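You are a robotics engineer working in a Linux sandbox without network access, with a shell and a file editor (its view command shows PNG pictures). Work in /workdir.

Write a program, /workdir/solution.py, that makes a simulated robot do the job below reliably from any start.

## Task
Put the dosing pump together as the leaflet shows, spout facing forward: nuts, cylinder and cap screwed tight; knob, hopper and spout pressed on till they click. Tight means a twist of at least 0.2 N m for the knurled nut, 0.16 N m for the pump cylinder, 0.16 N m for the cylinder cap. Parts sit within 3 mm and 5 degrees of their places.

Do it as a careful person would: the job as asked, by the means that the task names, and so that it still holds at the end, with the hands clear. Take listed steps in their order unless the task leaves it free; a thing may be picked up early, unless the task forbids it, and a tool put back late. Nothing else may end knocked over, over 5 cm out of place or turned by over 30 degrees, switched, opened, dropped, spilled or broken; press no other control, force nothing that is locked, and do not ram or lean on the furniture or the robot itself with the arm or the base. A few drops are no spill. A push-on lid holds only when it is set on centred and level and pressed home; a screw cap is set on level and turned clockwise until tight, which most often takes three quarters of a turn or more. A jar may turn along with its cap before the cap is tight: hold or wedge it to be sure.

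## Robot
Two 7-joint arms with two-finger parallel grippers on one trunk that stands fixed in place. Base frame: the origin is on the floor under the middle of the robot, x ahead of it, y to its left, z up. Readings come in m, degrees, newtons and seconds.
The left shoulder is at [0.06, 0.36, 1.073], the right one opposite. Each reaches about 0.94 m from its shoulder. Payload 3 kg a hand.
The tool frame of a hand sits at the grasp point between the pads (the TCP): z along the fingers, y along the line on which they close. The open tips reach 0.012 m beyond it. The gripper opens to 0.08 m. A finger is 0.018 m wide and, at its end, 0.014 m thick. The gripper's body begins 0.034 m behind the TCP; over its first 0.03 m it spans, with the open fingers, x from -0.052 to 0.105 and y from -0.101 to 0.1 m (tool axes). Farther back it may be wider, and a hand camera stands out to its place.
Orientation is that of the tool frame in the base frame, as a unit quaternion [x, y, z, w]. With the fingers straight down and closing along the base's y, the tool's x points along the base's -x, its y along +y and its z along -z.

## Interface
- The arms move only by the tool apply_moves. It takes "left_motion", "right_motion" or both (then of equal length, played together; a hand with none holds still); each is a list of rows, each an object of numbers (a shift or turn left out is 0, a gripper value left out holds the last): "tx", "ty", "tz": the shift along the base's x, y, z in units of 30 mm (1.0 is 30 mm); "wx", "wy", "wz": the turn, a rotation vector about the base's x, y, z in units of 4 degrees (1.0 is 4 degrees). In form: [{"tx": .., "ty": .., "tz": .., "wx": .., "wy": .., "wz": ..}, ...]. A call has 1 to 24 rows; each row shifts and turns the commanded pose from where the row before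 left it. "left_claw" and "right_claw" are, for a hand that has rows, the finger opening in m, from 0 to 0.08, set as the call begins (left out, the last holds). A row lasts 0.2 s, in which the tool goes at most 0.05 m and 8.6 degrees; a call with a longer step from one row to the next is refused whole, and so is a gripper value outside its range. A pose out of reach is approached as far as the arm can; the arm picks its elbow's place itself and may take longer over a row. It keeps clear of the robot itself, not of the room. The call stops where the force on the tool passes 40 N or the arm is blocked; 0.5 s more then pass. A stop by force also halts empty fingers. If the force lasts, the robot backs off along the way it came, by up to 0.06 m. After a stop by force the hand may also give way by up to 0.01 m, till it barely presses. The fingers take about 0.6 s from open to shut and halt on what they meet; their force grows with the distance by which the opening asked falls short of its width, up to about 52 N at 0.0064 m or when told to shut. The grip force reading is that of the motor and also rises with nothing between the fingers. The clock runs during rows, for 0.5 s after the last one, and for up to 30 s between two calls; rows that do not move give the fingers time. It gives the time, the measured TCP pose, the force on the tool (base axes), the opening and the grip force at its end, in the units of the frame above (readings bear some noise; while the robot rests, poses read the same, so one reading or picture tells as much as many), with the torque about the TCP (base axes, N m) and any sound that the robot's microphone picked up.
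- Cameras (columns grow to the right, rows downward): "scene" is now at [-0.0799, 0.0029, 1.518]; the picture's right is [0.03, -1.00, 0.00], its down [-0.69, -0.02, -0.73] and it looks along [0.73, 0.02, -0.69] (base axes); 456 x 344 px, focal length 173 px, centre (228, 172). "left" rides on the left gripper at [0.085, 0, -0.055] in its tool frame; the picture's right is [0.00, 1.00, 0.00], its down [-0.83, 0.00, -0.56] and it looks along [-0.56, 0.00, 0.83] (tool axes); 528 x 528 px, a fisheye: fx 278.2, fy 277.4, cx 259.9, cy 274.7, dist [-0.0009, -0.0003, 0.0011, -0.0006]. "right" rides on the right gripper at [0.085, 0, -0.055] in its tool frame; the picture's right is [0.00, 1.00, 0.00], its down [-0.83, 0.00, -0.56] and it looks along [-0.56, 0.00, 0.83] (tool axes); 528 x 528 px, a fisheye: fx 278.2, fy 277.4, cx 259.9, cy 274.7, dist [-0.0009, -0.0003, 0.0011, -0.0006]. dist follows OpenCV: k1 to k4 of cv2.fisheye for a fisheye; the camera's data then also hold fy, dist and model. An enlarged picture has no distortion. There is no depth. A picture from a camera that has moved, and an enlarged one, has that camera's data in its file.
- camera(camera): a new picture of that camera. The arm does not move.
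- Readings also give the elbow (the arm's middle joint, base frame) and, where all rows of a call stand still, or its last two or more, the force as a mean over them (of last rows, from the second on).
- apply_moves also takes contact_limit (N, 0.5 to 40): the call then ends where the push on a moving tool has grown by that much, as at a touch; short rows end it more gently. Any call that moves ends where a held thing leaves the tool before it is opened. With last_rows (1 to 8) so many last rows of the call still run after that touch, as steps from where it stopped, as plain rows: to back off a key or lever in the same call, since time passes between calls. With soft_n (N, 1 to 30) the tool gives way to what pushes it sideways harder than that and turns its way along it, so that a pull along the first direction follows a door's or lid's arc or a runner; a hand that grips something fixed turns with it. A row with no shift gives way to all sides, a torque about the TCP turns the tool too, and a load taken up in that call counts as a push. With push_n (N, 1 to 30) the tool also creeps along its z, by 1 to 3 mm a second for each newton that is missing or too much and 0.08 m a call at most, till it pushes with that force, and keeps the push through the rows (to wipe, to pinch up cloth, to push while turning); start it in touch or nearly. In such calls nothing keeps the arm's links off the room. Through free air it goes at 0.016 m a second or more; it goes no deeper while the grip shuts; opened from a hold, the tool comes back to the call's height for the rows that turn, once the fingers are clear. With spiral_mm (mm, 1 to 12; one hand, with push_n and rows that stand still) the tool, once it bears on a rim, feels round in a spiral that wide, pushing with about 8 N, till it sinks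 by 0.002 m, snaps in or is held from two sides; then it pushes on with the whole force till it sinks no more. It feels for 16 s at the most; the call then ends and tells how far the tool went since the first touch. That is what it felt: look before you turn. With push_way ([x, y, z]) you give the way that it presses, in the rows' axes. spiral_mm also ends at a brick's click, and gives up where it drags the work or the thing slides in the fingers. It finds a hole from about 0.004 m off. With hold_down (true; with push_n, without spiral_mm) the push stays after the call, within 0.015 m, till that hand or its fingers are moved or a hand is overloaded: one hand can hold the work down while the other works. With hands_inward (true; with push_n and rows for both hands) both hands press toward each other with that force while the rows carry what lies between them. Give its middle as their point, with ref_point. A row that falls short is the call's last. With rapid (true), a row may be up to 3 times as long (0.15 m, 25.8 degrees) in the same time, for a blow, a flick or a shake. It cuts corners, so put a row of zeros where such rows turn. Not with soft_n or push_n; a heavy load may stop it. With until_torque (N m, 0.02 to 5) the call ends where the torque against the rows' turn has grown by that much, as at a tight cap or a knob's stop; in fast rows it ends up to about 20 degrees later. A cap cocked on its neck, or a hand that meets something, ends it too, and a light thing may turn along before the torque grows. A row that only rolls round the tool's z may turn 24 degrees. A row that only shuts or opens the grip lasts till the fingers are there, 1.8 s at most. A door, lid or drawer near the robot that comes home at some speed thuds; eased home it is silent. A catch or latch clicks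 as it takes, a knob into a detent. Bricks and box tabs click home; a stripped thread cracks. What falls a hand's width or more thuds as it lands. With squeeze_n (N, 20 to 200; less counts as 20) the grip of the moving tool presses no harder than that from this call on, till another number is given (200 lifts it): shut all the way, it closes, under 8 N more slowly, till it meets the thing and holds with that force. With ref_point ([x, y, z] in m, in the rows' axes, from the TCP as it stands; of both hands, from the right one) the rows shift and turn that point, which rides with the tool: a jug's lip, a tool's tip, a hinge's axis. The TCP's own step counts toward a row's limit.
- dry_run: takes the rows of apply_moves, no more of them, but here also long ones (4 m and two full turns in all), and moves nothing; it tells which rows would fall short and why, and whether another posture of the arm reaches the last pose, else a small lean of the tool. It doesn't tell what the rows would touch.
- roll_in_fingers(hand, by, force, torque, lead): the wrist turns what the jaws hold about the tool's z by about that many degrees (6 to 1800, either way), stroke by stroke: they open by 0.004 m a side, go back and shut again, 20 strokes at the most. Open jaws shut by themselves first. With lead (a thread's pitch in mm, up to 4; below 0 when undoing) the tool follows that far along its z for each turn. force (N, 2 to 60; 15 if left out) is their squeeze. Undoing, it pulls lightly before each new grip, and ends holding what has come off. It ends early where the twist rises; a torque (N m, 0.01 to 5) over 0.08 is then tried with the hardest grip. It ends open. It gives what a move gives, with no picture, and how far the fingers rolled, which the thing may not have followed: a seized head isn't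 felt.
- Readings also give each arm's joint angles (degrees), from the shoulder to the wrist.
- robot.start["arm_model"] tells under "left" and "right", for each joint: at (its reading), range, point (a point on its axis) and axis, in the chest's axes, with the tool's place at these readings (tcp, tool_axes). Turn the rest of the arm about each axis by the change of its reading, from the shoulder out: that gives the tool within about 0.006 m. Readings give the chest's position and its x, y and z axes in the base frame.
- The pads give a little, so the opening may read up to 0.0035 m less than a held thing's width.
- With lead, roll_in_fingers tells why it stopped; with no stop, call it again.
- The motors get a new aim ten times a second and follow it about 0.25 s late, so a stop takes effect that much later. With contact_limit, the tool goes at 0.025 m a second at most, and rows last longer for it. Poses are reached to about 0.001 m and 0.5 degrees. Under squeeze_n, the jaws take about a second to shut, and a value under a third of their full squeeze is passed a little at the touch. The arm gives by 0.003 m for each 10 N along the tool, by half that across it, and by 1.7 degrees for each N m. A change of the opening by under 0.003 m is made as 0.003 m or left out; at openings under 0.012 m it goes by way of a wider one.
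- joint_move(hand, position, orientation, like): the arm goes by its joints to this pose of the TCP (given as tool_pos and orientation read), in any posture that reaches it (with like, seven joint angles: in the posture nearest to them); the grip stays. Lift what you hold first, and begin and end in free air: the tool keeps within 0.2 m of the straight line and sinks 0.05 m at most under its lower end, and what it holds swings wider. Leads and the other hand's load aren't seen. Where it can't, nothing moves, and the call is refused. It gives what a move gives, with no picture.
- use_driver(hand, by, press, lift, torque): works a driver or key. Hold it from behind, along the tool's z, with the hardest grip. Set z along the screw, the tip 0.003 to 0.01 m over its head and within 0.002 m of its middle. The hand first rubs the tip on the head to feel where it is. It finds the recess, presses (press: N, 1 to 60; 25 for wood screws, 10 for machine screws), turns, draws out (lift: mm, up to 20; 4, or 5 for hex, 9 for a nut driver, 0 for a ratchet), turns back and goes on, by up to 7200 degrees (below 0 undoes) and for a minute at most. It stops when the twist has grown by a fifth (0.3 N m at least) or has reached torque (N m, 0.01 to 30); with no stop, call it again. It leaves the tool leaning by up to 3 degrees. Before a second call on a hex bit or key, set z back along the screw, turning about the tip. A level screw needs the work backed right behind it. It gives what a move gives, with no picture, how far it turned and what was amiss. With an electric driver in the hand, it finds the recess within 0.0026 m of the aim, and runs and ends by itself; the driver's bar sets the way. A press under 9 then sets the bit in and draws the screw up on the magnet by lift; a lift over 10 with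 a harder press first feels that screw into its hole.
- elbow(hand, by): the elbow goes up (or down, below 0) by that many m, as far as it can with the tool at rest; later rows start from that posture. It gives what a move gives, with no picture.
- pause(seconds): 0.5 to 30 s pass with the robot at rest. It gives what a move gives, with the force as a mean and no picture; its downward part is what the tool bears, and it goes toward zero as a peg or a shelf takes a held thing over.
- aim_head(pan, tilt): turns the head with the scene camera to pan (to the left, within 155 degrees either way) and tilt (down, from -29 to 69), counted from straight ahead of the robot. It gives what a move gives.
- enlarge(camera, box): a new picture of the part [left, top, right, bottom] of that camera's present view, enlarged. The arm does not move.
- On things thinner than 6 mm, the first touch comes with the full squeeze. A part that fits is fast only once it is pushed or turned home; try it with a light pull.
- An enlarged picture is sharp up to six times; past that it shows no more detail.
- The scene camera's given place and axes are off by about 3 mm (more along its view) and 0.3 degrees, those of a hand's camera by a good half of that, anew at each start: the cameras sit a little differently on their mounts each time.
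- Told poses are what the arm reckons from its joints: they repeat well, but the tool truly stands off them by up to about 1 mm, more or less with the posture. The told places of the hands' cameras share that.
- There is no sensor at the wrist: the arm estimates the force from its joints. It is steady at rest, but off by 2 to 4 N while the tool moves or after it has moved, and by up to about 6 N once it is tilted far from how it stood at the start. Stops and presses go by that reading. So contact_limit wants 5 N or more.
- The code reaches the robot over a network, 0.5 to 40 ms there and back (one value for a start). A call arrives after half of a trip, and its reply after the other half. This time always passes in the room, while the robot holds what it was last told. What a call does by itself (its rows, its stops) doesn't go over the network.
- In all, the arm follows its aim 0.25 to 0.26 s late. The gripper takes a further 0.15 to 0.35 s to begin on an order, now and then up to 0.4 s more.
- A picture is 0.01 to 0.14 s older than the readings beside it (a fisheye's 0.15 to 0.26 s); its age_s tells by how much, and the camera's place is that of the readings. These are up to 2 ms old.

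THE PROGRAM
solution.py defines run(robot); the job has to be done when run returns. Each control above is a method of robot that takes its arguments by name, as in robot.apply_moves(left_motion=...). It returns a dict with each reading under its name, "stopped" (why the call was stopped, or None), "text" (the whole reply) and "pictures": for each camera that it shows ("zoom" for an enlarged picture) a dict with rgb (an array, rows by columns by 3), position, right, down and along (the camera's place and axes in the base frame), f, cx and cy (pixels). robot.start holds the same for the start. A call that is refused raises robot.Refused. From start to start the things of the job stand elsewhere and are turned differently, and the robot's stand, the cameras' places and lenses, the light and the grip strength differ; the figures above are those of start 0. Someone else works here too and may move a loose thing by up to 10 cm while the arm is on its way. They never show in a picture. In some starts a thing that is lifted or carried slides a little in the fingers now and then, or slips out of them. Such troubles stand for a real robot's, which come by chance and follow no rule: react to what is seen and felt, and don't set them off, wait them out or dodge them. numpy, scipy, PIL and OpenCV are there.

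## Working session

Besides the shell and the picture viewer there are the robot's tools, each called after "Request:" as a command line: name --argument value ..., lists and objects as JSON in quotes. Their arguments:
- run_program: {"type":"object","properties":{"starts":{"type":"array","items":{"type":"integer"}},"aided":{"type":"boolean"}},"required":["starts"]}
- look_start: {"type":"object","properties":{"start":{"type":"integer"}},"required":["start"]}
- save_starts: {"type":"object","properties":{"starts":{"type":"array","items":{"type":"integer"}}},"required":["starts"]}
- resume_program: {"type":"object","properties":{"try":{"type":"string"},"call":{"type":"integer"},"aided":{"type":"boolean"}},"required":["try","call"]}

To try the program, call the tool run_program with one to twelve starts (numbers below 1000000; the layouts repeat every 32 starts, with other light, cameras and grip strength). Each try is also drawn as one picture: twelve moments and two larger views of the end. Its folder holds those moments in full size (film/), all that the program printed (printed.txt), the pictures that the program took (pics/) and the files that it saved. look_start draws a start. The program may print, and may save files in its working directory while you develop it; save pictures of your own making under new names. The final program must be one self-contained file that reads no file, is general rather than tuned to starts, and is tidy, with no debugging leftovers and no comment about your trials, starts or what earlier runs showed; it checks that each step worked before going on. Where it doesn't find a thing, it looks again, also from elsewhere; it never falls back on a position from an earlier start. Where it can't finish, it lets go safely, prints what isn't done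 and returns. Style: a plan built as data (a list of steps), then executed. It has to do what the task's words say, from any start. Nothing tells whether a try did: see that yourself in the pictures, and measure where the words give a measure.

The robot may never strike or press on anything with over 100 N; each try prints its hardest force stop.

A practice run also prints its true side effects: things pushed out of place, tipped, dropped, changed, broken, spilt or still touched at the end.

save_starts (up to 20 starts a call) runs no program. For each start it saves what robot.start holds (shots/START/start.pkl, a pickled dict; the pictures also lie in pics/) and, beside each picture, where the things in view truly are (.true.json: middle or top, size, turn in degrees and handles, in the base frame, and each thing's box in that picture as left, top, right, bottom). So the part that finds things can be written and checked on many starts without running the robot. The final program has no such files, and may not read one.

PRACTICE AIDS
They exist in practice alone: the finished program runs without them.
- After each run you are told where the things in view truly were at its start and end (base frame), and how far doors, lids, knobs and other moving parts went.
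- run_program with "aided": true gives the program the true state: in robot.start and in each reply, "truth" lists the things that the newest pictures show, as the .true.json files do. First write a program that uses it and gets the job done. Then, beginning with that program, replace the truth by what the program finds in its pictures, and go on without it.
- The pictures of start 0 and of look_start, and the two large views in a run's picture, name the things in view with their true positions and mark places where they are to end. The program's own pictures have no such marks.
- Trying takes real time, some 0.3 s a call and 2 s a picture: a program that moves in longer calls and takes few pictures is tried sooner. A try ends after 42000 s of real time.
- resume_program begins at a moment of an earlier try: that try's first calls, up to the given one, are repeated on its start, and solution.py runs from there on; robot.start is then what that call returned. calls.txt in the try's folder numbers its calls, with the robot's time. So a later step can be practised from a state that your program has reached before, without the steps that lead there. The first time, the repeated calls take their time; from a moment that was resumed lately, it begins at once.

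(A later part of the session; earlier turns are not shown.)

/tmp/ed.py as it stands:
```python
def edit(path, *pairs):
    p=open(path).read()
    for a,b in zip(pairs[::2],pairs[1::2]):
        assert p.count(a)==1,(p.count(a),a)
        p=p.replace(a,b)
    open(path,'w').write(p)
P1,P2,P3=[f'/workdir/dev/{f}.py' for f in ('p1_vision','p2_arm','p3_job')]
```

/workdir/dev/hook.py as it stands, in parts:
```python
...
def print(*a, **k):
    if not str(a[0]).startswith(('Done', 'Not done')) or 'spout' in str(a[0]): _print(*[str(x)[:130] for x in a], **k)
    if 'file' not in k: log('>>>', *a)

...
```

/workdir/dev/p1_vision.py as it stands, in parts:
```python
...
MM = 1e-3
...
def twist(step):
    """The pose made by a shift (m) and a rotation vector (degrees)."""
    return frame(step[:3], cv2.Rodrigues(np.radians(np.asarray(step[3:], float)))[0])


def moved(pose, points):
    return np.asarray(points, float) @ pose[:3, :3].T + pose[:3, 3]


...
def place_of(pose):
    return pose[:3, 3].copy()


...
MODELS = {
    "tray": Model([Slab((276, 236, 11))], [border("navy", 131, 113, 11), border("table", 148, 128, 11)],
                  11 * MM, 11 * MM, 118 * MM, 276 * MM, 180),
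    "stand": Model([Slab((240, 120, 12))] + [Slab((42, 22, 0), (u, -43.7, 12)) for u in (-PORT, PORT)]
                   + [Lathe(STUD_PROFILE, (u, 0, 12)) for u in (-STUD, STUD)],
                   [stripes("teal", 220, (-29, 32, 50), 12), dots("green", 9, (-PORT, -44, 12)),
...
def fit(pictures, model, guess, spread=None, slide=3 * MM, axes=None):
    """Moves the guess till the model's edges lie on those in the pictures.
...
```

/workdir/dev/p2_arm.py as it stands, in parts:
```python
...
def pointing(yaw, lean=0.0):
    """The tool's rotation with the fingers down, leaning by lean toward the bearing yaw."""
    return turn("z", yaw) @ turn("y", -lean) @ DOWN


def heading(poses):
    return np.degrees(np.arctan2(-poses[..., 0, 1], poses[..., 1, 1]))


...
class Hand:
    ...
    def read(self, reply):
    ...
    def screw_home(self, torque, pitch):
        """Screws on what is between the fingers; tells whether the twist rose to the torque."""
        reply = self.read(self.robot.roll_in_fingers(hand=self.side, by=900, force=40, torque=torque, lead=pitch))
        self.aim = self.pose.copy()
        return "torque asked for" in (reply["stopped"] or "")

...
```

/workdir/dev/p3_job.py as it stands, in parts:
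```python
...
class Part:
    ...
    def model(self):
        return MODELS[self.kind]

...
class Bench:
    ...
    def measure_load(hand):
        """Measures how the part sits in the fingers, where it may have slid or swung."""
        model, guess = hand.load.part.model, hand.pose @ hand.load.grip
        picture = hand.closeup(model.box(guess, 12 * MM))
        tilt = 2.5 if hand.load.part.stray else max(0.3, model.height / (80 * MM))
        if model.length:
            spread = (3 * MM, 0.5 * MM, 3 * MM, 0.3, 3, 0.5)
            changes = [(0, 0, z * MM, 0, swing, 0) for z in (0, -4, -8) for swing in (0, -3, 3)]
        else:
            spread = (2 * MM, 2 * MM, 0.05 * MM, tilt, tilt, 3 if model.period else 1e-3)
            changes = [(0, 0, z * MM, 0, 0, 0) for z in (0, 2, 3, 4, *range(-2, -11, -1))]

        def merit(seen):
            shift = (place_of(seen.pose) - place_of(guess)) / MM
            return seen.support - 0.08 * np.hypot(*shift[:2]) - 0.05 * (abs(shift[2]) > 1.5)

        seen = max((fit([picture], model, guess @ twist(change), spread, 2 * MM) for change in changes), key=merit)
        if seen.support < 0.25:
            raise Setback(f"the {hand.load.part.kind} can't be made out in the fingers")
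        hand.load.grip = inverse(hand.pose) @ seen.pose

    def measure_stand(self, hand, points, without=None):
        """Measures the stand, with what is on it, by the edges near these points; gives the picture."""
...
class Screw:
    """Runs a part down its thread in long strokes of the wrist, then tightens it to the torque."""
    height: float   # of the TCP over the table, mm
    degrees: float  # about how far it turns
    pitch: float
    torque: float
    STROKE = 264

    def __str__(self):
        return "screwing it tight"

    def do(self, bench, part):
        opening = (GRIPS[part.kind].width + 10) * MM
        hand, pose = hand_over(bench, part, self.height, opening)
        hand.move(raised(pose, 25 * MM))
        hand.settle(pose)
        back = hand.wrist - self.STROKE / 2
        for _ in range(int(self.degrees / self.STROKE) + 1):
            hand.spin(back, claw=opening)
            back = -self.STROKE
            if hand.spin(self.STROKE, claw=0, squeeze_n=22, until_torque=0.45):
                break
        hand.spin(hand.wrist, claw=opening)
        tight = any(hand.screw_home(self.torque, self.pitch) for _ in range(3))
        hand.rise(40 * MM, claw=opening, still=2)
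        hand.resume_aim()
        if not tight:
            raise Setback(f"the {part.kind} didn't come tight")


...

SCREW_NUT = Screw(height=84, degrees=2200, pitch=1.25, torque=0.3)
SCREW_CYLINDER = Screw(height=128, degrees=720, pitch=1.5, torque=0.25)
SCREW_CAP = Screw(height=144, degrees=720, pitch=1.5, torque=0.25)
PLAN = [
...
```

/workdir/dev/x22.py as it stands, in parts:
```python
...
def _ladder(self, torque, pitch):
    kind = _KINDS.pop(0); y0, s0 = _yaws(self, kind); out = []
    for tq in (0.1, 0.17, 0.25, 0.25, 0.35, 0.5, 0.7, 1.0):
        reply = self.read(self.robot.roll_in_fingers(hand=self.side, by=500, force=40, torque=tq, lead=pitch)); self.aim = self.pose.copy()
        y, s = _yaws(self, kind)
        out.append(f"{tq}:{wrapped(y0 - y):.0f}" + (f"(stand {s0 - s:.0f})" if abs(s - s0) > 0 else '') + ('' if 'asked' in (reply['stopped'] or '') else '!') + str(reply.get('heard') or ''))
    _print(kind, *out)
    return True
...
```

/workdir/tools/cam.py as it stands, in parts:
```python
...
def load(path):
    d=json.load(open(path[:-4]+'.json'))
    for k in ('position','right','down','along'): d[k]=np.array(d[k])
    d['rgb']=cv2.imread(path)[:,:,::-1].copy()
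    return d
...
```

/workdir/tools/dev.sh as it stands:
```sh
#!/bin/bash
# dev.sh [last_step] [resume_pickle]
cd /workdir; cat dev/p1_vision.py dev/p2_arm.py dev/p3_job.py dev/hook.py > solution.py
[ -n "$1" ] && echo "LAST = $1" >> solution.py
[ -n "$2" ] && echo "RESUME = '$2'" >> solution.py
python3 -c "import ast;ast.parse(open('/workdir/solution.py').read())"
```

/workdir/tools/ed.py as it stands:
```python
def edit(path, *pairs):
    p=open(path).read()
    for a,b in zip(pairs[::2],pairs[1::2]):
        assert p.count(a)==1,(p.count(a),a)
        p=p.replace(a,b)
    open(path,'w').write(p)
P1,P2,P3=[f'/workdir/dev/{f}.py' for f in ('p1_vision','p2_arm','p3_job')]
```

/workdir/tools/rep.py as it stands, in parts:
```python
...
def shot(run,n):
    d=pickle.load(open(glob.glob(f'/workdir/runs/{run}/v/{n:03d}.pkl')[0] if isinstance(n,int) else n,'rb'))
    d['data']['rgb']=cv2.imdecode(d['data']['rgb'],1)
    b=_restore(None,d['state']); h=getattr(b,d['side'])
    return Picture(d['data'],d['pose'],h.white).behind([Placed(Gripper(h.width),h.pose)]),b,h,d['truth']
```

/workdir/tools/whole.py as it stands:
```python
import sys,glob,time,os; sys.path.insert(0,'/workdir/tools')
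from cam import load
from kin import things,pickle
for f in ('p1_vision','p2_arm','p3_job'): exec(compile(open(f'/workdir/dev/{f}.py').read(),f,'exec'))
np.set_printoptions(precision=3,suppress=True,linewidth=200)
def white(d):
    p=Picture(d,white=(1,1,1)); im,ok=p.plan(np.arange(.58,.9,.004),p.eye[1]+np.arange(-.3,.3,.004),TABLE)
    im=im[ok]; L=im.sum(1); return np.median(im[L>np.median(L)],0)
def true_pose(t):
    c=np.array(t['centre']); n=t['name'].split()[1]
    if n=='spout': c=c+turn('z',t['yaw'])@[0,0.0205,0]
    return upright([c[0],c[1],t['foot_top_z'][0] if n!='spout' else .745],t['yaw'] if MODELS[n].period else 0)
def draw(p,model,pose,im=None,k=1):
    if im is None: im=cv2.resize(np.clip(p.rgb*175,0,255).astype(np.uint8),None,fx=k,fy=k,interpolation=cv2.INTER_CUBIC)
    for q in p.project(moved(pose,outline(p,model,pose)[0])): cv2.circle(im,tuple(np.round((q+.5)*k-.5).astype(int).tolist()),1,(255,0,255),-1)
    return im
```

Request:
run_program --starts '[49,50,44]' --aided true

```text
start 49: the program ran to its end; ended at 904 s after 289 calls; force stops 0; side effects: none; picture: runs/046_start49/film.png
truly, at the start (base frame, m): pump stand middle [0.681, 0.011, 0.78], turned -27.0 degrees; valve block middle [0.753, 0.433, 0.76], turned -21.0 degrees; pump gasket middle [0.724, 0.357, 0.758], turned -21.0 degrees; valve cover middle [0.696, 0.282, 0.755], turned -21.0 degrees; valve seat middle [0.677, -0.203, 0.757], turned -91.0 degrees; valve ball middle [0.611, -0.202, 0.753], turned -91.0 degrees; valve seat middle [0.676, -0.279, 0.757], turned -91.0 degrees; valve ball middle [0.61, -0.278, 0.753], turned -91.0 degrees; pump piston middle [0.808, -0.281, 0.795], turned -91.0 degrees; knurled nut middle [0.608, -0.354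, 0.754], turned -91.0 degrees; knurled nut middle [0.674, -0.355, 0.754], turned -91.0 degrees; pump cylinder middle [0.809, -0.205, 0.783], turned -91.0 degrees; cylinder cap middle [0.743, -0.204, 0.753], turned -91.0 degrees; piston knob middle [0.742, -0.28, 0.756], turned -91.0 degrees; pump hopper middle [0.806, -0.357, 0.791], turned -91.0 degrees; pump spout middle [0.735, -0.371, 0.767], turned -1.0 degrees
truly, at the end (base frame, m): pump stand middle [0.68, 0.011, 0.78], turned -27.0 degrees; valve block middle [0.68, 0.012, 0.769], turned -28.0 degrees; pump gasket middle [0.68, 0.012, 0.785], turned -27.0 degrees; valve cover middle [0.68, 0.012, 0.797], turned -27.0 degrees; valve seat middle [0.677, -0.203, 0.757], turned -91.0 degrees; valve ball middle [0.611, -0.202, 0.753], turned -91.0 degrees; valve seat middle [0.676, -0.279, 0.757], turned -91.0 degrees; valve ball middle [0.61, -0.278, 0.753], turned -91.0 degrees; pump piston middle [0.68, 0.012, 0.862], turned -59.0 degrees; knurled nut middle [0.598, 0.054, 0.816], turned -77.0 degrees; knurled nut middle [0.763, -0.032, 0.816], turned -100.0 degrees; pump cylinder middle [0.68, 0.012, 0.835], turned -76.0 degrees; cylinder cap middle [0.636, -0.339, 0.753], turned -143.0 degrees; piston knob middle [0.742, -0.28, 0.756], turned -91.0 degrees; pump hopper middle [0.806, -0.357, 0.791], turned -91.0 degrees; pump spout middle [0.735, -0.371, 0.767], turned -1.0 degrees
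nut 0.1:-1 0.17:-1 0.25:0 0.25:3 0.35:5 0.5:9 0.7:10! 1.0:11!
nut 0.1:-8 0.17:-6 0.25:-4 0.25:-3 0.35:0 0.5:8 0.7:10! 1.0:10!
pump cylinder 0.1:-1 0.17:-1 0.25:-1 0.25:-1 0.35:-1 0.5:0 0.7:0 1.0:0!
Setback in setting the cap in, screwing it tight: the cap didn't go in
Setback in setting the cap in, screwing it tight: the cap can't be made out in the fingers

start 50: the program ran to its end; ended at 1073 s after 331 calls; force stops 0; side effects: none; picture: runs/046_start50/film.png
truly, at the start (base frame, m): pump stand middle [0.746, 0.104, 0.78], turned 14.0 degrees; valve block middle [0.731, 0.508, 0.76], turned 2.0 degrees; pump gasket middle [0.733, 0.427, 0.758], turned 2.0 degrees; valve cover middle [0.735, 0.346, 0.755], turned 2.0 degrees; valve seat middle [0.692, -0.155, 0.757], turned -78.0 degrees; valve ball middle [0.628, -0.169, 0.753], turned -78.0 degrees; valve seat middle [0.709, -0.229, 0.757], turned -78.0 degrees; valve ball middle [0.644, -0.243, 0.753], turned -78.0 degrees; pump piston middle [0.838, -0.2, 0.795], turned -78.0 degrees; knurled nut middle [0.661, -0.317, 0.754], turned -78.0 degrees; knurled nut middle [0.725, -0.303, 0.754], turned -78.0 degrees; pump cylinder middle [0.821, -0.126, 0.783], turned -78.0 degrees; cylinder cap middle [0.757, -0.14, 0.753], turned -78.0 degrees; piston knob middle [0.773, -0.215, 0.756], turned -78.0 degrees; pump hopper middle [0.854, -0.275, 0.791], turned -78.0 degrees; pump spout middle [0.788, -0.304, 0.767], turned 12.0 degrees
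truly, at the end (base frame, m): pump stand middle [0.663, 0.042, 0.78], turned -29.0 degrees; valve block middle [0.664, 0.042, 0.769], turned -29.0 degrees; pump gasket middle [0.663, 0.042, 0.785], turned -29.0 degrees; valve cover middle [0.664, 0.042, 0.797], turned -29.0 degrees; valve seat middle [0.692, -0.155, 0.757], turned -78.0 degrees; valve ball middle [0.628, -0.169, 0.753], turned -78.0 degrees; valve seat middle [0.709, -0.229, 0.757], turned -78.0 degrees; valve ball middle [0.644, -0.243, 0.753], turned -78.0 degrees; pump piston middle [0.663, 0.042, 0.862], turned -61.0 degrees; knurled nut middle [0.582, 0.087, 0.816], turned -73.0 degrees; knurled nut middle [0.744, -0.003, 0.816], turned -90.0 degrees; pump cylinder middle [0.664, 0.042, 0.835], turned -62.0 degrees; cylinder cap middle [0.664, 0.042, 0.872], turned -62.0 degrees; piston knob middle [0.773, -0.215, 0.756], turned -78.0 degrees; pump hopper middle [0.854, -0.275, 0.791], turned -78.0 degrees; pump spout middle [0.788, -0.304, 0.767], turned 12.0 degrees
nut 0.1:-1 0.17:0 0.25:2 0.25:6 0.35:7 0.5:9 0.7:10! 1.0:11!
nut 0.1:-2 0.17:-1 0.25:0 0.25:1 0.35:3 0.5:10 0.7:10 1.0:11!
pump cylinder 0.1:0 0.17:0 0.25:0 0.25:0 0.35:0 0.5:0 0.7:0 1.0:0!
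cap 0.1:3 0.17:4 0.25:9 0.25:12 0.35:13 0.5:14 0.7:14 1.0:14

start 44: the program ran to its end; ended at 1103 s after 316 calls; force stops 0; side effects: none; picture: runs/046_start44/film.png
truly, at the start (base frame, m): pump stand middle [0.749, 0.144, 0.78], turned 62.0 degrees; valve block middle [0.724, 0.527, 0.76], turned 4.0 degrees; pump gasket middle [0.73, 0.446, 0.758], turned 4.0 degrees; valve cover middle [0.736, 0.365, 0.755], turned 4.0 degrees; valve seat middle [0.688, -0.086, 0.757], turned -88.0 degrees; valve ball middle [0.622, -0.088, 0.753], turned -88.0 degrees; valve seat middle [0.691, -0.162, 0.757], turned -88.0 degrees; valve ball middle [0.625, -0.164, 0.753], turned -88.0 degrees; pump piston middle [0.823, -0.158, 0.795], turned -88.0 degrees; knurled nut middle [0.627, -0.24, 0.754], turned -88.0 degrees; knurled nut middle [0.693, -0.238, 0.754], turned -88.0 degrees; pump cylinder middle [0.82, -0.082, 0.783], turned -88.0 degrees; cylinder cap middle [0.754, -0.084, 0.753], turned -88.0 degrees; piston knob middle [0.757, -0.16, 0.756], turned -88.0 degrees; pump hopper middle [0.825, -0.234, 0.791], turned -88.0 degrees; pump spout middle [0.755, -0.251, 0.767], turned 2.0 degrees
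truly, at the end (base frame, m): pump stand middle [0.636, 0.114, 0.78], turned 114.0 degrees; valve block middle [0.636, 0.115, 0.769], turned -66.0 degrees; pump gasket middle [0.635, 0.115, 0.785], turned -66.0 degrees; valve cover middle [0.635, 0.115, 0.797], turned 114.0 degrees; valve seat middle [0.688, -0.086, 0.757], turned -88.0 degrees; valve ball middle [0.622, -0.088, 0.753], turned -88.0 degrees; valve seat middle [0.691, -0.162, 0.757], turned -88.0 degrees; valve ball middle [0.625, -0.164, 0.753], turned -88.0 degrees; pump piston middle [0.635, 0.115, 0.862], turned -64.0 degrees; knurled nut middle [0.674, 0.029, 0.816], turned -89.0 degrees; knurled nut middle [0.598, 0.199, 0.816], turned -75.0 degrees; pump cylinder middle [0.635, 0.115, 0.835], turned -64.0 degrees; cylinder cap middle [0.635, 0.115, 0.872], turned -66.0 degrees; piston knob middle [0.757, -0.16, 0.756], turned -88.0 degrees; pump hopper middle [0.825, -0.234, 0.791], turned -88.0 degrees; pump spout middle [0.755, -0.251, 0.767], turned 2.0 degrees
nut 0.1:2 0.17:4 0.25:6 0.25:7 0.35:8 0.5:8 0.7:11 1.0:11(stand 1)!
nut 0.1:-4 0.17:5 0.25:5 0.25:7 0.35:9 0.5:9 0.7:11! 1.0:11!
pump cylinder 0.1:-1 0.17:-1 0.25:0 0.25:0 0.35:0 0.5:-1 0.7:0 1.0:-1(stand 1)!
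cap 0.1:-3 0.17:-2 0.25:-1 0.25:-1 0.35:0 0.5:0 0.7:0 1.0:0!
```

```bash
cd /workdir
grep -h " roll_" runs/046_start49/log.txt | sed -n '6,8p' | cut -c1-330; awk '/=== step 13/,0' runs/046_start49/log.txt | cut -c1-190 | head -60
```

```text
[ 128  277.5]   R roll_ r0 dt12.6 {'by': 500, 'force': 40, 'torque': 0.5, 'lead': 1.25} [598.5, 55.7, 824.1] y67 l0 q7 -19 ez1.25 F [1.4, 1.3, -1.0] T-0.01 w41.0 fingers rolled: 1.0 strokes: 2 stopped: the twist at the wrist rose to the torque asked for
[ 130  311.4]   R roll_ r0 dt33.9 {'by': 500, 'force': 40, 'torque': 0.7, 'lead': 1.25} [597.5, 53.4, 822.9] y-70 l-0 q7 102 ez1.26 F [1.0, -0.2, -2.2] T0.04 w40.5 fingers rolled: 500.0 strokes: 4
[ 132  352.0]   R roll_ r0 dt40.6 {'by': 500, 'force': 40, 'torque': 1.0, 'lead': 1.25} [597.9, 54.4, 822.1] y-30 l0 q7 66 ez1.26 F [-1.0, 0.9, -0.2] T-0.04 w40.7 fingers rolled: 500.0 strokes: 4
[ 252  828.6] === step 13: setting the cap in, screwing it tight   cpu 44 wall 1334
[ 252  828.6] plan mount cap tilt 0 cost 2.1
[ 253  834.0]   R apply r16 dt5.4 {'claw': 0.062} [743.3, -204.4, 807.5] y60 l-0 q7 -41 ez1.23 F [-0.1, 1.3, -0.8] T0.16 w62.4
[ 254  834.0] picture 87 right closeup f586
[ 255  835.0]     fit cap sup 0.66 col 1.00 m 102 at [742.3, -204.5, 745.0] yaw -0.0 tilt 0.0 shift [-0.8, -0.3, -0.0] | err [-0.7, -0.5] z -0.0 yaw 0.0 tilt 0
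[ 255  835.0]   R apply r1 dt1.0  [742.2, -204.5, 792.8] y60 l-0 q7 -41 ez1.22 F [0.0, -0.2, -0.2] T0.13 w62.4
[ 256  836.7]   R apply r2 dt1.7 {'contact_limit': 8} [742.3, -204.3, 762.5] y60 l-0 q7 -41 ez1.20 F [0.3, -0.4, 0.0] T0.21 w62.4
[ 257  838.5]   R apply r2 dt1.8 {'squeeze_n': 30, 'claw': 0.0} [742.3, -204.4, 762.5] y60 l-0 q7 -41 ez1.20 F [0.4, -0.4, -0.1] T0.22 w40.5
[ 258  839.6]   R apply r3 dt1.1  [742.4, -204.7, 782.7] y60 l-0 q7 -41 ez1.22 F [-1.0, 1.2, 0.5] T0.06 w40.5
[ 259  843.4]   R apply r16 dt3.8  [680.1, 12.7, 955.2] y77 l-0 q7 -40 ez1.27 F [-1.5, 1.8, 0.1] T0.09 w40.5
[ 260  843.4] picture 88 right closeup f492
[ 260  843.4]     fit cap sup 0.78 col 0.99 m 103 at [680.6, 14.8, 935.7] yaw 17.3 tilt 0.1 shift [0.5, 2.2, 0.0] | err [0.6, 1.8] z -2.3 yaw 0.0 tilt 0
[ 261  843.4] picture 89 right closeup f787
[ 262  845.8]     fit stand sup 0.83 col 0.00 m 0 at [680.1, 12.3, 739.2] yaw -27.5 tilt 0.0 shift [0.2, -0.3, -0.8] | err [0.0, 1.3] z -0.8 yaw -0.5 tilt 0
[ 262  845.8]     fit None sup 0.81 col 0.00 m 0 at [679.7, 11.4, 912.0] yaw -27.5 tilt 0.2 shift [-0.4, -1.0, 0.0] 
[ 262  845.8]   R apply r3 dt2.4  [680.0, 12.6, 933.7] y77 l-0 q7 -39 ez1.26 F [0.5, 2.5, -0.5] T0.17 w40.5
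[ 263  848.6]   R apply r3 dt2.8 {'contact_limit': 9} [680.2, 13.0, 887.4] y77 l0 q7 -39 ez1.25 F [-1.6, 2.5, 0.8] T0.23 w39.6 stopped in row 3 (right hand): the force on the tool changed by
[ 264  849.4]   R apply r1 dt0.8 {'contact_limit': 25} [680.1, 13.1, 887.4] y77 l0 q7 -39 ez1.25 F [-2.0, 1.0, 0.7] T0.23 w39.6
[ 265  854.3]   R apply r22 dt4.9 {'contact_limit': 25} [680.7, 13.2, 887.6] y77 l0 q7 -39 ez1.25 F [-1.2, 1.0, 7.1] T0.20 w39.6
[ 266  855.3]   R apply r2 dt1.0 {'contact_limit': 9} [680.7, 13.3, 887.6] y77 l0 q7 -39 ez1.25 F [-0.9, 1.3, 6.9] T0.19 w39.6
[ 267  856.0]   R apply r1 dt0.7 {'contact_limit': 25} [680.3, 13.2, 888.0] y77 l-0 q7 -39 ez1.25 F [-0.4, 2.3, -0.3] T0.12 w39.6
[ 268  861.0]   R apply r22 dt5.0 {'contact_limit': 25} [680.5, 13.2, 887.6] y77 l0 q7 -39 ez1.24 F [-1.1, -0.5, 4.7] T0.09 w39.6
[ 269  861.9]   R apply r2 dt0.9 {'contact_limit': 9} [680.6, 13.2, 887.6] y77 l0 q7 -39 ez1.24 F [-0.7, -0.1, 4.5] T0.08 w39.6
[ 270  862.6]   R apply r1 dt0.7 {'contact_limit': 25} [680.4, 13.2, 888.0] y77 l-0 q7 -39 ez1.25 F [0.0, 0.3, -1.7] T0.06 w39.6
[ 271  867.6]   R apply r22 dt5.0 {'contact_limit': 25} [680.1, 13.1, 887.4] y77 l0 q7 -39 ez1.25 F [-0.3, -0.6, 4.2] T0.11 w39.6
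[ 272  868.5]   R apply r2 dt0.9 {'contact_limit': 9} [680.2, 13.2, 887.4] y77 l0 q7 -39 ez1.25 F [-0.3, -0.7, 4.1] T0.11 w39.6
[ 273  869.3]   R apply r1 dt0.8 {'contact_limit': 25} [680.2, 13.1, 887.5] y77 l0 q7 -39 ez1.25 F [0.8, -0.1, -0.7] T0.10 w39.6
[ 274  874.2]   R apply r22 dt4.9 {'contact_limit': 25} [680.2, 13.2, 887.4] y77 l0 q7 -39 ez1.25 F [-1.8, -0.4, 4.1] T0.19 w39.6
[ 275  875.1]   R apply r2 dt0.9 {'contact_limit': 9} [680.5, 13.3, 887.4] y77 l0 q7 -39 ez1.24 F [-1.8, -0.6, 4.0] T0.19 w39.6
[ 276  877.7]   R apply r2 dt2.6 {'contact_limit': 25} [680.1, 12.8, 934.4] y77 l0 q7 -40 ez1.26 F [-1.4, 1.3, -0.5] T0.01 w39.6
[ 276  877.7] >>> Setback in setting the cap in, screwing it tight: the cap didn't go in
[ 277  880.2]   R apply r10 dt2.5 {'claw': 0.0} [680.0, 12.8, 934.1] y77 l0 q7 -40 ez1.26 F [-1.5, 1.3, -0.5] T0.01 w39.6
[ 278  882.4]   R apply r3 dt2.2 {'contact_limit': 20} [679.8, 12.8, 964.1] y77 l0 q7 -40 ez1.27 F [-0.9, 1.4, -1.8] T-0.02 w39.6
[ 279  883.9]   R apply r5 dt1.5  [679.8, 13.1, 954.2] y77 l0 q7 -40 ez1.27 F [0.4, 1.7, 0.6] T0.20 w39.6
[ 280  883.9] picture 90 right closeup f489
[ 280  883.9]     fit cap sup 0.26 col 1.00 m -8 at [680.1, 15.0, 934.7] yaw 17.3 tilt 0.1 shift [0.6, 2.7, 0.0] | err [0.2, 2.0] z 2.7 yaw 0.0 tilt 10
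[ 280  883.9] >>> Setback in setting the cap in, screwing it tight: the cap can't be made out in the fingers
[ 280  883.9] >>> Not done: setting the cap in, screwing it tight
[ 281  886.9]   R apply r10 dt3.0 {'claw': 0.0} [679.9, 13.0, 954.3] y77 l0 q7 -40 ez1.27 F [0.4, 1.8, 0.6] T0.20 w39.6
[ 282  889.0]   R apply r3 dt2.1 {'contact_limit': 20} [679.9, 12.9, 984.5] y77 l0 q7 -40 ez1.28 F [-0.1, 1.1, -0.5] T-0.05 w39.6
[ 282  889.0] set down cap
[ 283  893.3]   R apply r17 dt4.3  [637.9, -339.5, 842.0] y0 l0 q7 2 ez1.32 F [-0.1, 0.9, 0.5] T0.24 w39.6
[ 284  895.1]   R apply r6 dt1.8  [637.4, -339.4, 797.5] y0 l0 q7 2 ez1.30 F [-1.8, 0.9, -1.1] T0.13 w39.6
[ 285  897.3]   R apply r3 dt2.2 {'contact_limit': 8} [638.0, -339.3, 765.2] y0 l0 q7 2 ez1.28 F [0.8, 0.6, 0.9] T0.12 w39.6 stopped in row 3 (right hand): the force on the tool changed by a
[ 286  898.4]   R apply r1 dt1.1 {'claw': 0.0516} [638.0, -339.3, 765.2] y0 l0 q7 2 ez1.28 F [1.0, 0.7, 0.6] T0.13 w51.7
[ 287  899.6]   R apply r3 dt1.2  [637.2, -339.6, 821.3] y0 l0 q7 2 ez1.31 F [-0.7, 0.5, -1.6] T0.14 w51.7
[ 288  901.1]   R apply r5 dt1.5  [637.4, -339.5, 821.3] y0 l0 q7 2 ez1.31 F [-0.1, 0.1, -2.0] T0.14 w51.7
[ 288  901.1] is down [637.0, -339.0, 748.0] tilt 0
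[ 289  903.9]   R apply r11 dt2.8  [499.4, -420.0, 999.9] y-10 l0 q7 3 ez1.40 F [0.0, 1.1, 0.6] T0.10 w51.7
[ 289  903.9] end cpu 47 wall 1487
```

```bash
cd /workdir && for r in runs/045_start* runs/046_start*; do echo -n "${r: -11} "; awk '/=== step 13/,/=== step 14/' $r/log.txt | grep -A3 "fit None" | sed -n 1,3p | sed 's/.*fit None.* at \(\[[^]]*\]\).*/pin \1/; s/.*R apply r[0-9]* dt[0-9.]* \({[^}]*}\)\? \(\[[^]]*\]\).*F \(\[[^]]*\]\) T[-0-9.]* \(w[0-9.]*\) *\(stopped\)\?.*/\2 \4 \5/' | tr '\n' ' '; awk '/=== step 13/,/=== step 14/' $r/log.txt | grep -c "r22"; done; for r in runs/045_start*; do echo -n "${r: -7} wiggles by step: "; awk '/=== step/{s=$5=="step"?$6:$4=="step"?$5:$4} / r2[0-9] dt.*contact_limit.: 25/{c[s]++} END{for(k in c) printf "%s%d ",k,c[k]}' $r/log.txt; echo; done
```

```text
045_start44 pin [647.1, 132.7, 912.0] [646.6, 132.3, 933.1] w40.1  [647.1, 132.3, 885.4] w39.6  0
045_start45 pin [688.4, 49.2, 912.0] [688.3, 49.9, 935.5] w41.3  [688.9, 49.8, 911.6] w41.2 stopped 2
045_start46 pin [660.0, 39.5, 912.0] [660.3, 39.9, 933.6] w40.9  [660.3, 39.8, 933.7] w40.9  0
045_start47 pin [656.7, 16.4, 912.0] [656.5, 15.8, 934.8] w39.4  [656.5, 15.6, 886.9] w39.4 stopped 0
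045_start48 pin [685.8, 55.5, 912.0] [686.2, 56.1, 932.9] w40.7  [685.2, 56.0, 885.3] w40.7 stopped 0
045_start49 pin [680.0, 11.0, 912.0] [679.6, 8.9, 934.7] w40.5  [680.3, 9.2, 909.4] w40.3 stopped 1
045_start50 pin [665.1, 57.9, 912.0] [664.8, 58.0, 933.2] w40.9  [665.1, 58.4, 885.1] w40.7  0
045_start51 pin [640.8, 31.8, 912.0] [641.1, 32.2, 932.2] w41.4  [640.8, 32.6, 933.1] w41.4  0
046_start44 pin [633.9, 115.2, 912.0] [633.9, 114.9, 933.4] w40.6  [634.3, 115.2, 885.3] w40.3 stopped 0
046_start49 pin [679.7, 11.4, 912.0] [680.0, 12.6, 933.7] w40.5  [680.2, 13.0, 887.4] w39.6 stopped 4
046_start50 pin [663.1, 42.4, 912.0] [661.8, 43.4, 932.7] w41.4  [663.0, 42.5, 932.5] w41.4  0
start44 wiggles by step: 
start45 wiggles by step: 13:2 16:1 8:1 
start46 wiggles by step: 14:3 4:1 8:1 
start47 wiggles by step: 8:2 
start48 wiggles by step: 
start49 wiggles by step: 13:1 4:1 
start50 wiggles by step: 16:1 8:1 
start51 wiggles by step: 
```

```bash
cd /workdir && cat > tools/loadfit.py <<'EOF'
# loadfit.py runglob : how far the in-hand fit moves the prior (tool axes), and both against the truth
import sys,glob,re,pickle,numpy as np
exec(open('/workdir/dev/p1_vision.py').read())
rows={}
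for run in sorted(g for a in sys.argv[1:] for g in glob.glob(f'/workdir/runs/{a}*')):
    files=sorted(glob.glob(run+'/v/*.pkl')); prev=None
    for f in files:
        d=pickle.load(open(f,'rb')); h=next(h for h in d['state']['hands'] if h['side']==d['side'])
        if prev and h['load'] and prev[0]['load'] and prev[1]['n']+1==d['n'] and not np.allclose(h['load'][1],prev[0]['load'][1]):
            kind=h['load'][0][0]; m=MODELS[kind]; T=prev[1]['truth'] or []; P=h['pose']
            mid=lambda g: moved(P@g,(0,-.0205 if kind=='spout' else 0,m.height/2))
            t=min((t for t in T if kind in t['name'].split()[-1]),key=lambda t:np.linalg.norm(t['centre']-mid(h['load'][1])),default=None)
            if t:
                e=[(mid(g)-t['centre'])@P[:3,:3]/MM for g in (prev[0]['load'][1],h['load'][1])]
                rows.setdefault(kind,[]).append((run[-11:],int(f[-7:-4]),*e))
        prev=h,d
for k,r in rows.items():
    a=np.array([x[2] for x in r]); b=np.array([x[3] for x in r])
    print(f"{k:9s} n{len(r):3d} prior mean {a.mean(0).round(1)} sd {a.std(0).round(2)} | fit mean {b.mean(0).round(1)} sd {b.std(0).round(2)}", [(x[0],x[1],x[3].round(1).tolist()) for x in r if not MODELS[k].length and np.abs(x[3]-b.mean(0))[:2].max()>1.5])
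EOF
python3 tools/loadfit.py 045 046 | cut -c1-330
```

```text
block     n 11 prior mean [-0.4  0.2 -0.1] sd [0.65 0.36 0.21] | fit mean [-0.4  0.2  0.8] sd [0.53 0.36 0.26] []
seat      n 16 prior mean [ 0.2 -0.2  0.1] sd [0.7  0.59 0.22] | fit mean [ 0.7 -0.3  0.2] sd [0.57 0.57 0.22] []
ball      n 16 prior mean [ 0.3 -0.2  0.1] sd [0.65 0.47 0.47] | fit mean [ 0.2 -0.3  0.5] sd [1.18 0.48 0.88] [('045_start45', 41, [2.0, -1.0, -0.4]), ('045_start45', 46, [-1.9, -0.9, 2.0]), ('045_start46', 38, [-1.4, 0.3, 2.2]), ('045_start46', 43, [1.8, -0.3, -0.1]), ('045_start50', 38, [-1.9, -0.3, 2.0])]
gasket    n 11 prior mean [-0.4 -0.2 -0.1] sd [0.57 0.21 0.27] | fit mean [-0.3 -0.1  0.6] sd [0.51 0.21 0.35] []
cover     n 11 prior mean [-0.2  0.  -0. ] sd [0.6  0.45 0.66] | fit mean [-0.3  0.   0.6] sd [0.37 0.45 0.31] []
nut       n 22 prior mean [0.  0.2 0.2] sd [0.52 0.54 0.36] | fit mean [0.1 0.1 0.3] sd [0.54 0.54 0.36] []
cylinder  n 11 prior mean [ 0.1  0.1 -0. ] sd [0.63 0.58 0.31] | fit mean [ 0.1  0.  -0.1] sd [0.46 0.58 0.31] []
piston    n 11 prior mean [ 0.3  0.1 -0.1] sd [0.45 0.68 0.37] | fit mean [ 0.6 -0.   0. ] sd [0.94 0.67 0.83] [('045_start45', 86, [-1.7, -0.2, 2.3])]
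cap       n 11 prior mean [ 0.3  0.2 -0.1] sd [0.34 0.51 0.39] | fit mean [0.6 0.1 0.1] sd [0.82 0.54 0.63] [('045_start49', 85, [-1.5, 0.6, 1.7])]
knob      n  8 prior mean [ 0.1 -0.1 -0. ] sd [0.75 0.24 0.39] | fit mean [-0.2 -0.2  0.5] sd [1.13 0.2  0.95] [('045_start46', 96, [-1.8, -0.1, 2.2])]
hopper    n  8 prior mean [-0.7  0.2  0.4] sd [0.68 0.55 0.26] | fit mean [-0.7  0.1  1.2] sd [0.93 0.43 1.08] [('045_start44', 101, [-2.3, 0.8, 2.3]), ('045_start51', 117, [0.9, -0.0, 0.2])]
spout     n  8 prior mean [ 0.4 -0.3 -0.4] sd [0.67 0.46 0.51] | fit mean [ 0.  -0.   0.2] sd [0.59 0.39 0.39] []
```

```bash
cd /workdir && cat tools/rep.py && cat > tools/loadset.py <<'EOF'
# loadset.py out runs.. : all hypotheses of the in-hand fit of round parts, with their true errors
__name__='x'
exec(open('/workdir/tools/rep.py').read())
out=[]
for run in sorted(g for a in sys.argv[2:] for g in glob.glob(f'/workdir/runs/{a}*')):
    prev=None
    for f in sorted(glob.glob(run+'/v/*.pkl')):
        d=pickle.load(open(f,'rb')); h=next(h for h in d['state']['hands'] if h['side']==d['side'])
        if prev and h['load'] and prev[0]['load'] and prev[1]['n']+1==d['n'] and not np.allclose(h['load'][1],prev[0]['load'][1]) and not MODELS[h['load'][0][0]].length:
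            n=int(f[-7:-4])-1
            try: p,b,hand,T=shot(os.path.basename(run),n)
            except Exception as e: print(run,n,e); break
            kind=hand.load.part.kind; model=MODELS[kind]; guess=hand.pose@hand.load.grip
            mid=lambda g: moved(g,(0,-.0205 if kind=='spout' else 0,model.height/2))
            t=min((t for t in T or [] if kind in t['name'].split()[-1]),key=lambda t:np.linalg.norm(t['centre']-mid(guess)),default=None)
            if t and not hand.load.part.stray:
                R=pointing(heading(hand.pose)); tilt=max(0.3,model.height/(80*MM)); spread=(2*MM,2*MM,.05*MM,tilt,tilt,3 if model.period else 1e-3)
                hyp=[]
                for z in (0,2,3,4,*range(-2,-11,-1)):
                    s=fit([p],model,guess@twist((0,0,z*MM,0,0,0)),spread,2*MM)
                    hyp.append((z,s.support,*((place_of(s.pose)-place_of(guess))@R/MM),*((mid(s.pose)-t['centre'])@R/MM)))
                out.append((os.path.basename(run),n,kind,(mid(guess)-t['centre'])@R/MM,t.get('tilt'),np.array(hyp)))
        prev=h,d
pickle.dump(out,open(sys.argv[1],'wb')); print(len(out))
EOF
(timeout 570 python3 tools/loadset.py /tmp/ls1.pkl 045 046 037 2>&1 | tail -3) & (timeout 570 python3 tools/loadset.py /tmp/ls2.pkl 036 039 041 042 2>&1 | tail -3); wait
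```

```text
# replay helpers: load a picture saved by the hook
exec(open('/workdir/tools/whole.py').read())
_h=open('/workdir/dev/hook.py').read()
exec(_h[_h.index('def _restore'):_h.index('def _flush')])
def shot(run,n):
    d=pickle.load(open(glob.glob(f'/workdir/runs/{run}/v/{n:03d}.pkl')[0] if isinstance(n,int) else n,'rb'))
    d['data']['rgb']=cv2.imdecode(d['data']['rgb'],1)
    b=_restore(None,d['state']); h=getattr(b,d['side'])
    return Picture(d['data'],d['pose'],h.white).behind([Placed(Gripper(h.width),h.pose)]),b,h,d['truth']
126
146
```

```bash
cd /workdir && cat > tools/loadeval.py <<'EOF'
import pickle,numpy as np
D=pickle.load(open('/tmp/ls1.pkl','rb'))+pickle.load(open('/tmp/ls2.pkl','rb'))
D=[d for d in D if (d[4] or 0)<3]
slid=[d for d in D if abs(d[3][2])>1.3]
print(len(D),'slid:',[(d[2],d[3].round(1)[[0,2]].tolist()) for d in slid])
def ev(name,merit):
    e=np.array([d[5][np.argmax(merit(d[5]))][5:8] for d in D]); s=np.array([abs(d[3][2])>1.3 for d in D])
    print(f'{name:22s} still: x rms {np.sqrt((e[~s,0]**2).mean()):.2f} >1.5: {(abs(e[~s,0])>1.5).sum()} z>1.5: {(abs(e[~s,2])>1.5).sum()} | slid: x',e[s,0].round(1),'z',e[s,2].round(0))
p=np.array([d[3] for d in D if abs(d[3][2])<=1.3]); print('prior x rms',np.sqrt((p[:,0]**2).mean()).round(2),(abs(p[:,0])>1.5).sum())
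for w in (1,.5,.3,.15):
    for c in (.05,.1,.15):
        ev(f'w {w} c {c}',lambda H:w*H[:,1]-.08*np.hypot(H[:,2],H[:,3])-c*(abs(H[:,0])>1.5))
EOF
python3 tools/loadeval.py | cut -c1-330
```

```text
266 slid: [('cap', [0.1, -1.5]), ('knob', [-2.6, -1.6])]
prior x rms 0.71 8
w 1 c 0.05             still: x rms 0.87 >1.5: 24 z>1.5: 16 | slid: x [-1.9 -0.6] z [ 0. -2.]
w 1 c 0.1              still: x rms 0.83 >1.5: 20 z>1.5: 7 | slid: x [-1.9 -0.6] z [ 0. -2.]
w 1 c 0.15             still: x rms 0.86 >1.5: 20 z>1.5: 1 | slid: x [-1.9 -0.6] z [ 0. -2.]
w 0.5 c 0.05           still: x rms 0.85 >1.5: 21 z>1.5: 9 | slid: x [-1.9 -0.6] z [ 0. -2.]
w 0.5 c 0.1            still: x rms 0.82 >1.5: 18 z>1.5: 3 | slid: x [-1.9 -0.6] z [ 0. -2.]
w 0.5 c 0.15           still: x rms 0.86 >1.5: 20 z>1.5: 2 | slid: x [-1.9 -0.6] z [ 0. -2.]
w 0.3 c 0.05           still: x rms 0.94 >1.5: 24 z>1.5: 13 | slid: x [-1.9 -0.6] z [ 0. -2.]
w 0.3 c 0.1            still: x rms 0.81 >1.5: 17 z>1.5: 4 | slid: x [-1.9 -0.6] z [ 0. -2.]
w 0.3 c 0.15           still: x rms 0.86 >1.5: 20 z>1.5: 2 | slid: x [ 2.5 -0.6] z [-1. -2.]
w 0.15 c 0.05          still: x rms 0.94 >1.5: 23 z>1.5: 17 | slid: x [ 0.  -2.4] z [5. 8.]
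w 0.15 c 0.1           still: x rms 0.82 >1.5: 18 z>1.5: 4 | slid: x [ 0.  -0.6] z [ 5. -2.]
w 0.15 c 0.15          still: x rms 0.86 >1.5: 21 z>1.5: 1 | slid: x [ 2.5 -0.6] z [-1. -2.]
```

```bash
cd /workdir && cat >> tools/loadeval.py <<'EOF'
print()
for k in dict.fromkeys(d[2] for d in D):
    S=[d for d in D if d[2]==k]; x=np.array([d[5][0,2] for d in S]); pe=np.array([d[3][0] for d in S]); fe=np.array([d[5][0,5] for d in S]); sup=np.array([d[5][0,1] for d in S]); bs=np.array([d[5][:,1].max() for d in S])
    print(f'{k:9s} n{len(S):3d} shift {x.mean():5.2f} sd {x.std():.2f} max {abs(x).max():.1f} | prior {pe.mean():5.2f} sd {pe.std():.2f} | fit0 {fe.mean():5.2f} sd {fe.std():.2f} | half sd {((pe+fe)/2).std():.2f} | sup0 {sup.mean():.2f} min {sup.min():.2f} gain max {(bs-sup).max():.2f}  y {np.mean([d[5][0,3] for d in S]):.2f} sd {np.std([d[5][0,3] for d in S]):.2f}')
EOF
python3 tools/loadeval.py | tail -10 | cut -c1-230; cat tools/inhand.py | head -20
```

```text
seat      n 43 shift  0.44 sd 0.50 max 1.6 | prior  0.02 sd 0.74 | fit0  0.43 sd 0.76 | half sd 0.71 | sup0 0.69 min 0.58 gain max 0.06  y -0.07 sd 0.06
ball      n 44 shift  0.53 sd 0.70 max 3.0 | prior  0.15 sd 0.55 | fit0  0.69 sd 0.93 | half sd 0.68 | sup0 0.59 min 0.45 gain max 0.16  y 0.09 sd 0.46
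nut       n 47 shift  0.15 sd 0.32 max 1.1 | prior -0.21 sd 0.60 | fit0 -0.07 sd 0.65 | half sd 0.60 | sup0 0.83 min 0.74 gain max 0.00  y -0.07 sd 0.05
cylinder  n 24 shift -0.37 sd 0.65 max 1.8 | prior -0.10 sd 0.83 | fit0 -0.11 sd 0.70 | half sd 0.72 | sup0 0.78 min 0.68 gain max 0.00  y -0.00 sd 0.16
piston    n 25 shift -0.61 sd 0.56 max 2.0 | prior  0.08 sd 0.62 | fit0  0.51 sd 0.69 | half sd 0.60 | sup0 0.81 min 0.72 gain max 0.12  y 0.01 sd 0.20
cap       n 26 shift  0.62 sd 0.95 max 2.4 | prior -0.04 sd 0.63 | fit0  0.55 sd 0.95 | half sd 0.65 | sup0 0.70 min 0.58 gain max 0.26  y -0.05 sd 0.12
knob      n 21 shift  0.62 sd 0.73 max 2.7 | prior -0.15 sd 0.85 | fit0  0.46 sd 0.95 | half sd 0.82 | sup0 0.63 min 0.48 gain max 0.37  y -0.16 sd 0.13
hopper    n 19 shift  0.62 sd 0.73 max 1.9 | prior -0.54 sd 0.82 | fit0  0.01 sd 0.87 | half sd 0.80 | sup0 0.58 min 0.38 gain max 0.13  y -0.06 sd 0.47
spout     n 17 shift -0.59 sd 0.41 max 1.2 | prior  0.35 sd 0.74 | fit0 -0.06 sd 0.79 | half sd 0.73 | sup0 0.74 min 0.63 gain max 0.05  y -0.01 sd 0.63
import sys,re,glob
for run in sorted(glob.glob('/workdir/runs/'+sys.argv[1]+'_start*')):
    out=[]
    for l in open(run+'/log.txt'):
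        m=re.search(r'fit (\w+) sup ([\d.]+) col ([\d.]+) at \[([^\]]*)\] yaw \S+ tilt (\S+) shift \[([^\]]*)\](.*)',l)
        if not m or m[1] in('stand','None','tray'): continue
        at=[float(x) for x in m[4].split(',')]; sh=[float(x) for x in m[6].split(',')]
        z=re.search(r' z (\S+) ',m[7]); z=float(z[1]) if z else 0
        if at[2]>806 and m[1] not in('piston','cap','knob') or at[2]>900 or m[1]=='piston' and at[2]>860:
            flag='*' if abs(sh[2])>2 or abs(z)>2 or float(m[2])<.5 else ''
            out.append(f"{m[1][:4]}{flag}"+(f"(s{m[2]} dz{sh[2]} ez{z})" if flag else ''))
    print(run.split('/')[-1],' '.join(out))
```

```bash
cd /workdir && python3 - <<'EOF'
exec(open('/workdir/tools/ed.py').read())
edit(P2,'by=900, force=40','by=500, force=40')
edit(P3,
'''    torque: float
    STROKE = 264
''','''    torque: float   # from which on it counts as tight
    STROKE = 264
    MARGINS = (0.3, 0.3, 0.15)  # the wrist's reading of the twist is coarse; the last is for jaws that slip
''',
'any(hand.screw_home(self.torque, self.pitch) for _ in range(3))','any(hand.screw_home(self.torque + margin, self.pitch) for margin in self.MARGINS)',
'pitch=1.25, torque=0.3)','pitch=1.25, torque=0.2)',
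'SCREW_CYLINDER = Screw(height=128, degrees=720, pitch=1.5, torque=0.25)','SCREW_CYLINDER = Screw(height=128, degrees=720, pitch=1.5, torque=0.16)',
'SCREW_CAP = Screw(height=144, degrees=720, pitch=1.5, torque=0.25)','SCREW_CAP = Screw(height=144, degrees=720, pitch=1.5, torque=0.16)',
'''- 0.05 * (abs(shift[2]) > 1.5)
''','''- (0.05 if model.length else 0.15) * (abs(shift[2]) > 1.5)
''',
'''can't be made out in the fingers")
''','''can't be made out in the fingers")
        if model.squat and not hand.load.part.stray:  # what was measured at the pick is as sure as this fit
            seen.pose[:2, 3] = (seen.pose[:2, 3] + guess[:2, 3]) / 2
''')
EOF
for i in 1 2 3; do f=$(ls dev/p${i}_{vision,arm,job}.py 2>/dev/null); cp $f bak/p${i}_046.py; done; tools/dev.sh
```

```text
(no output)
```

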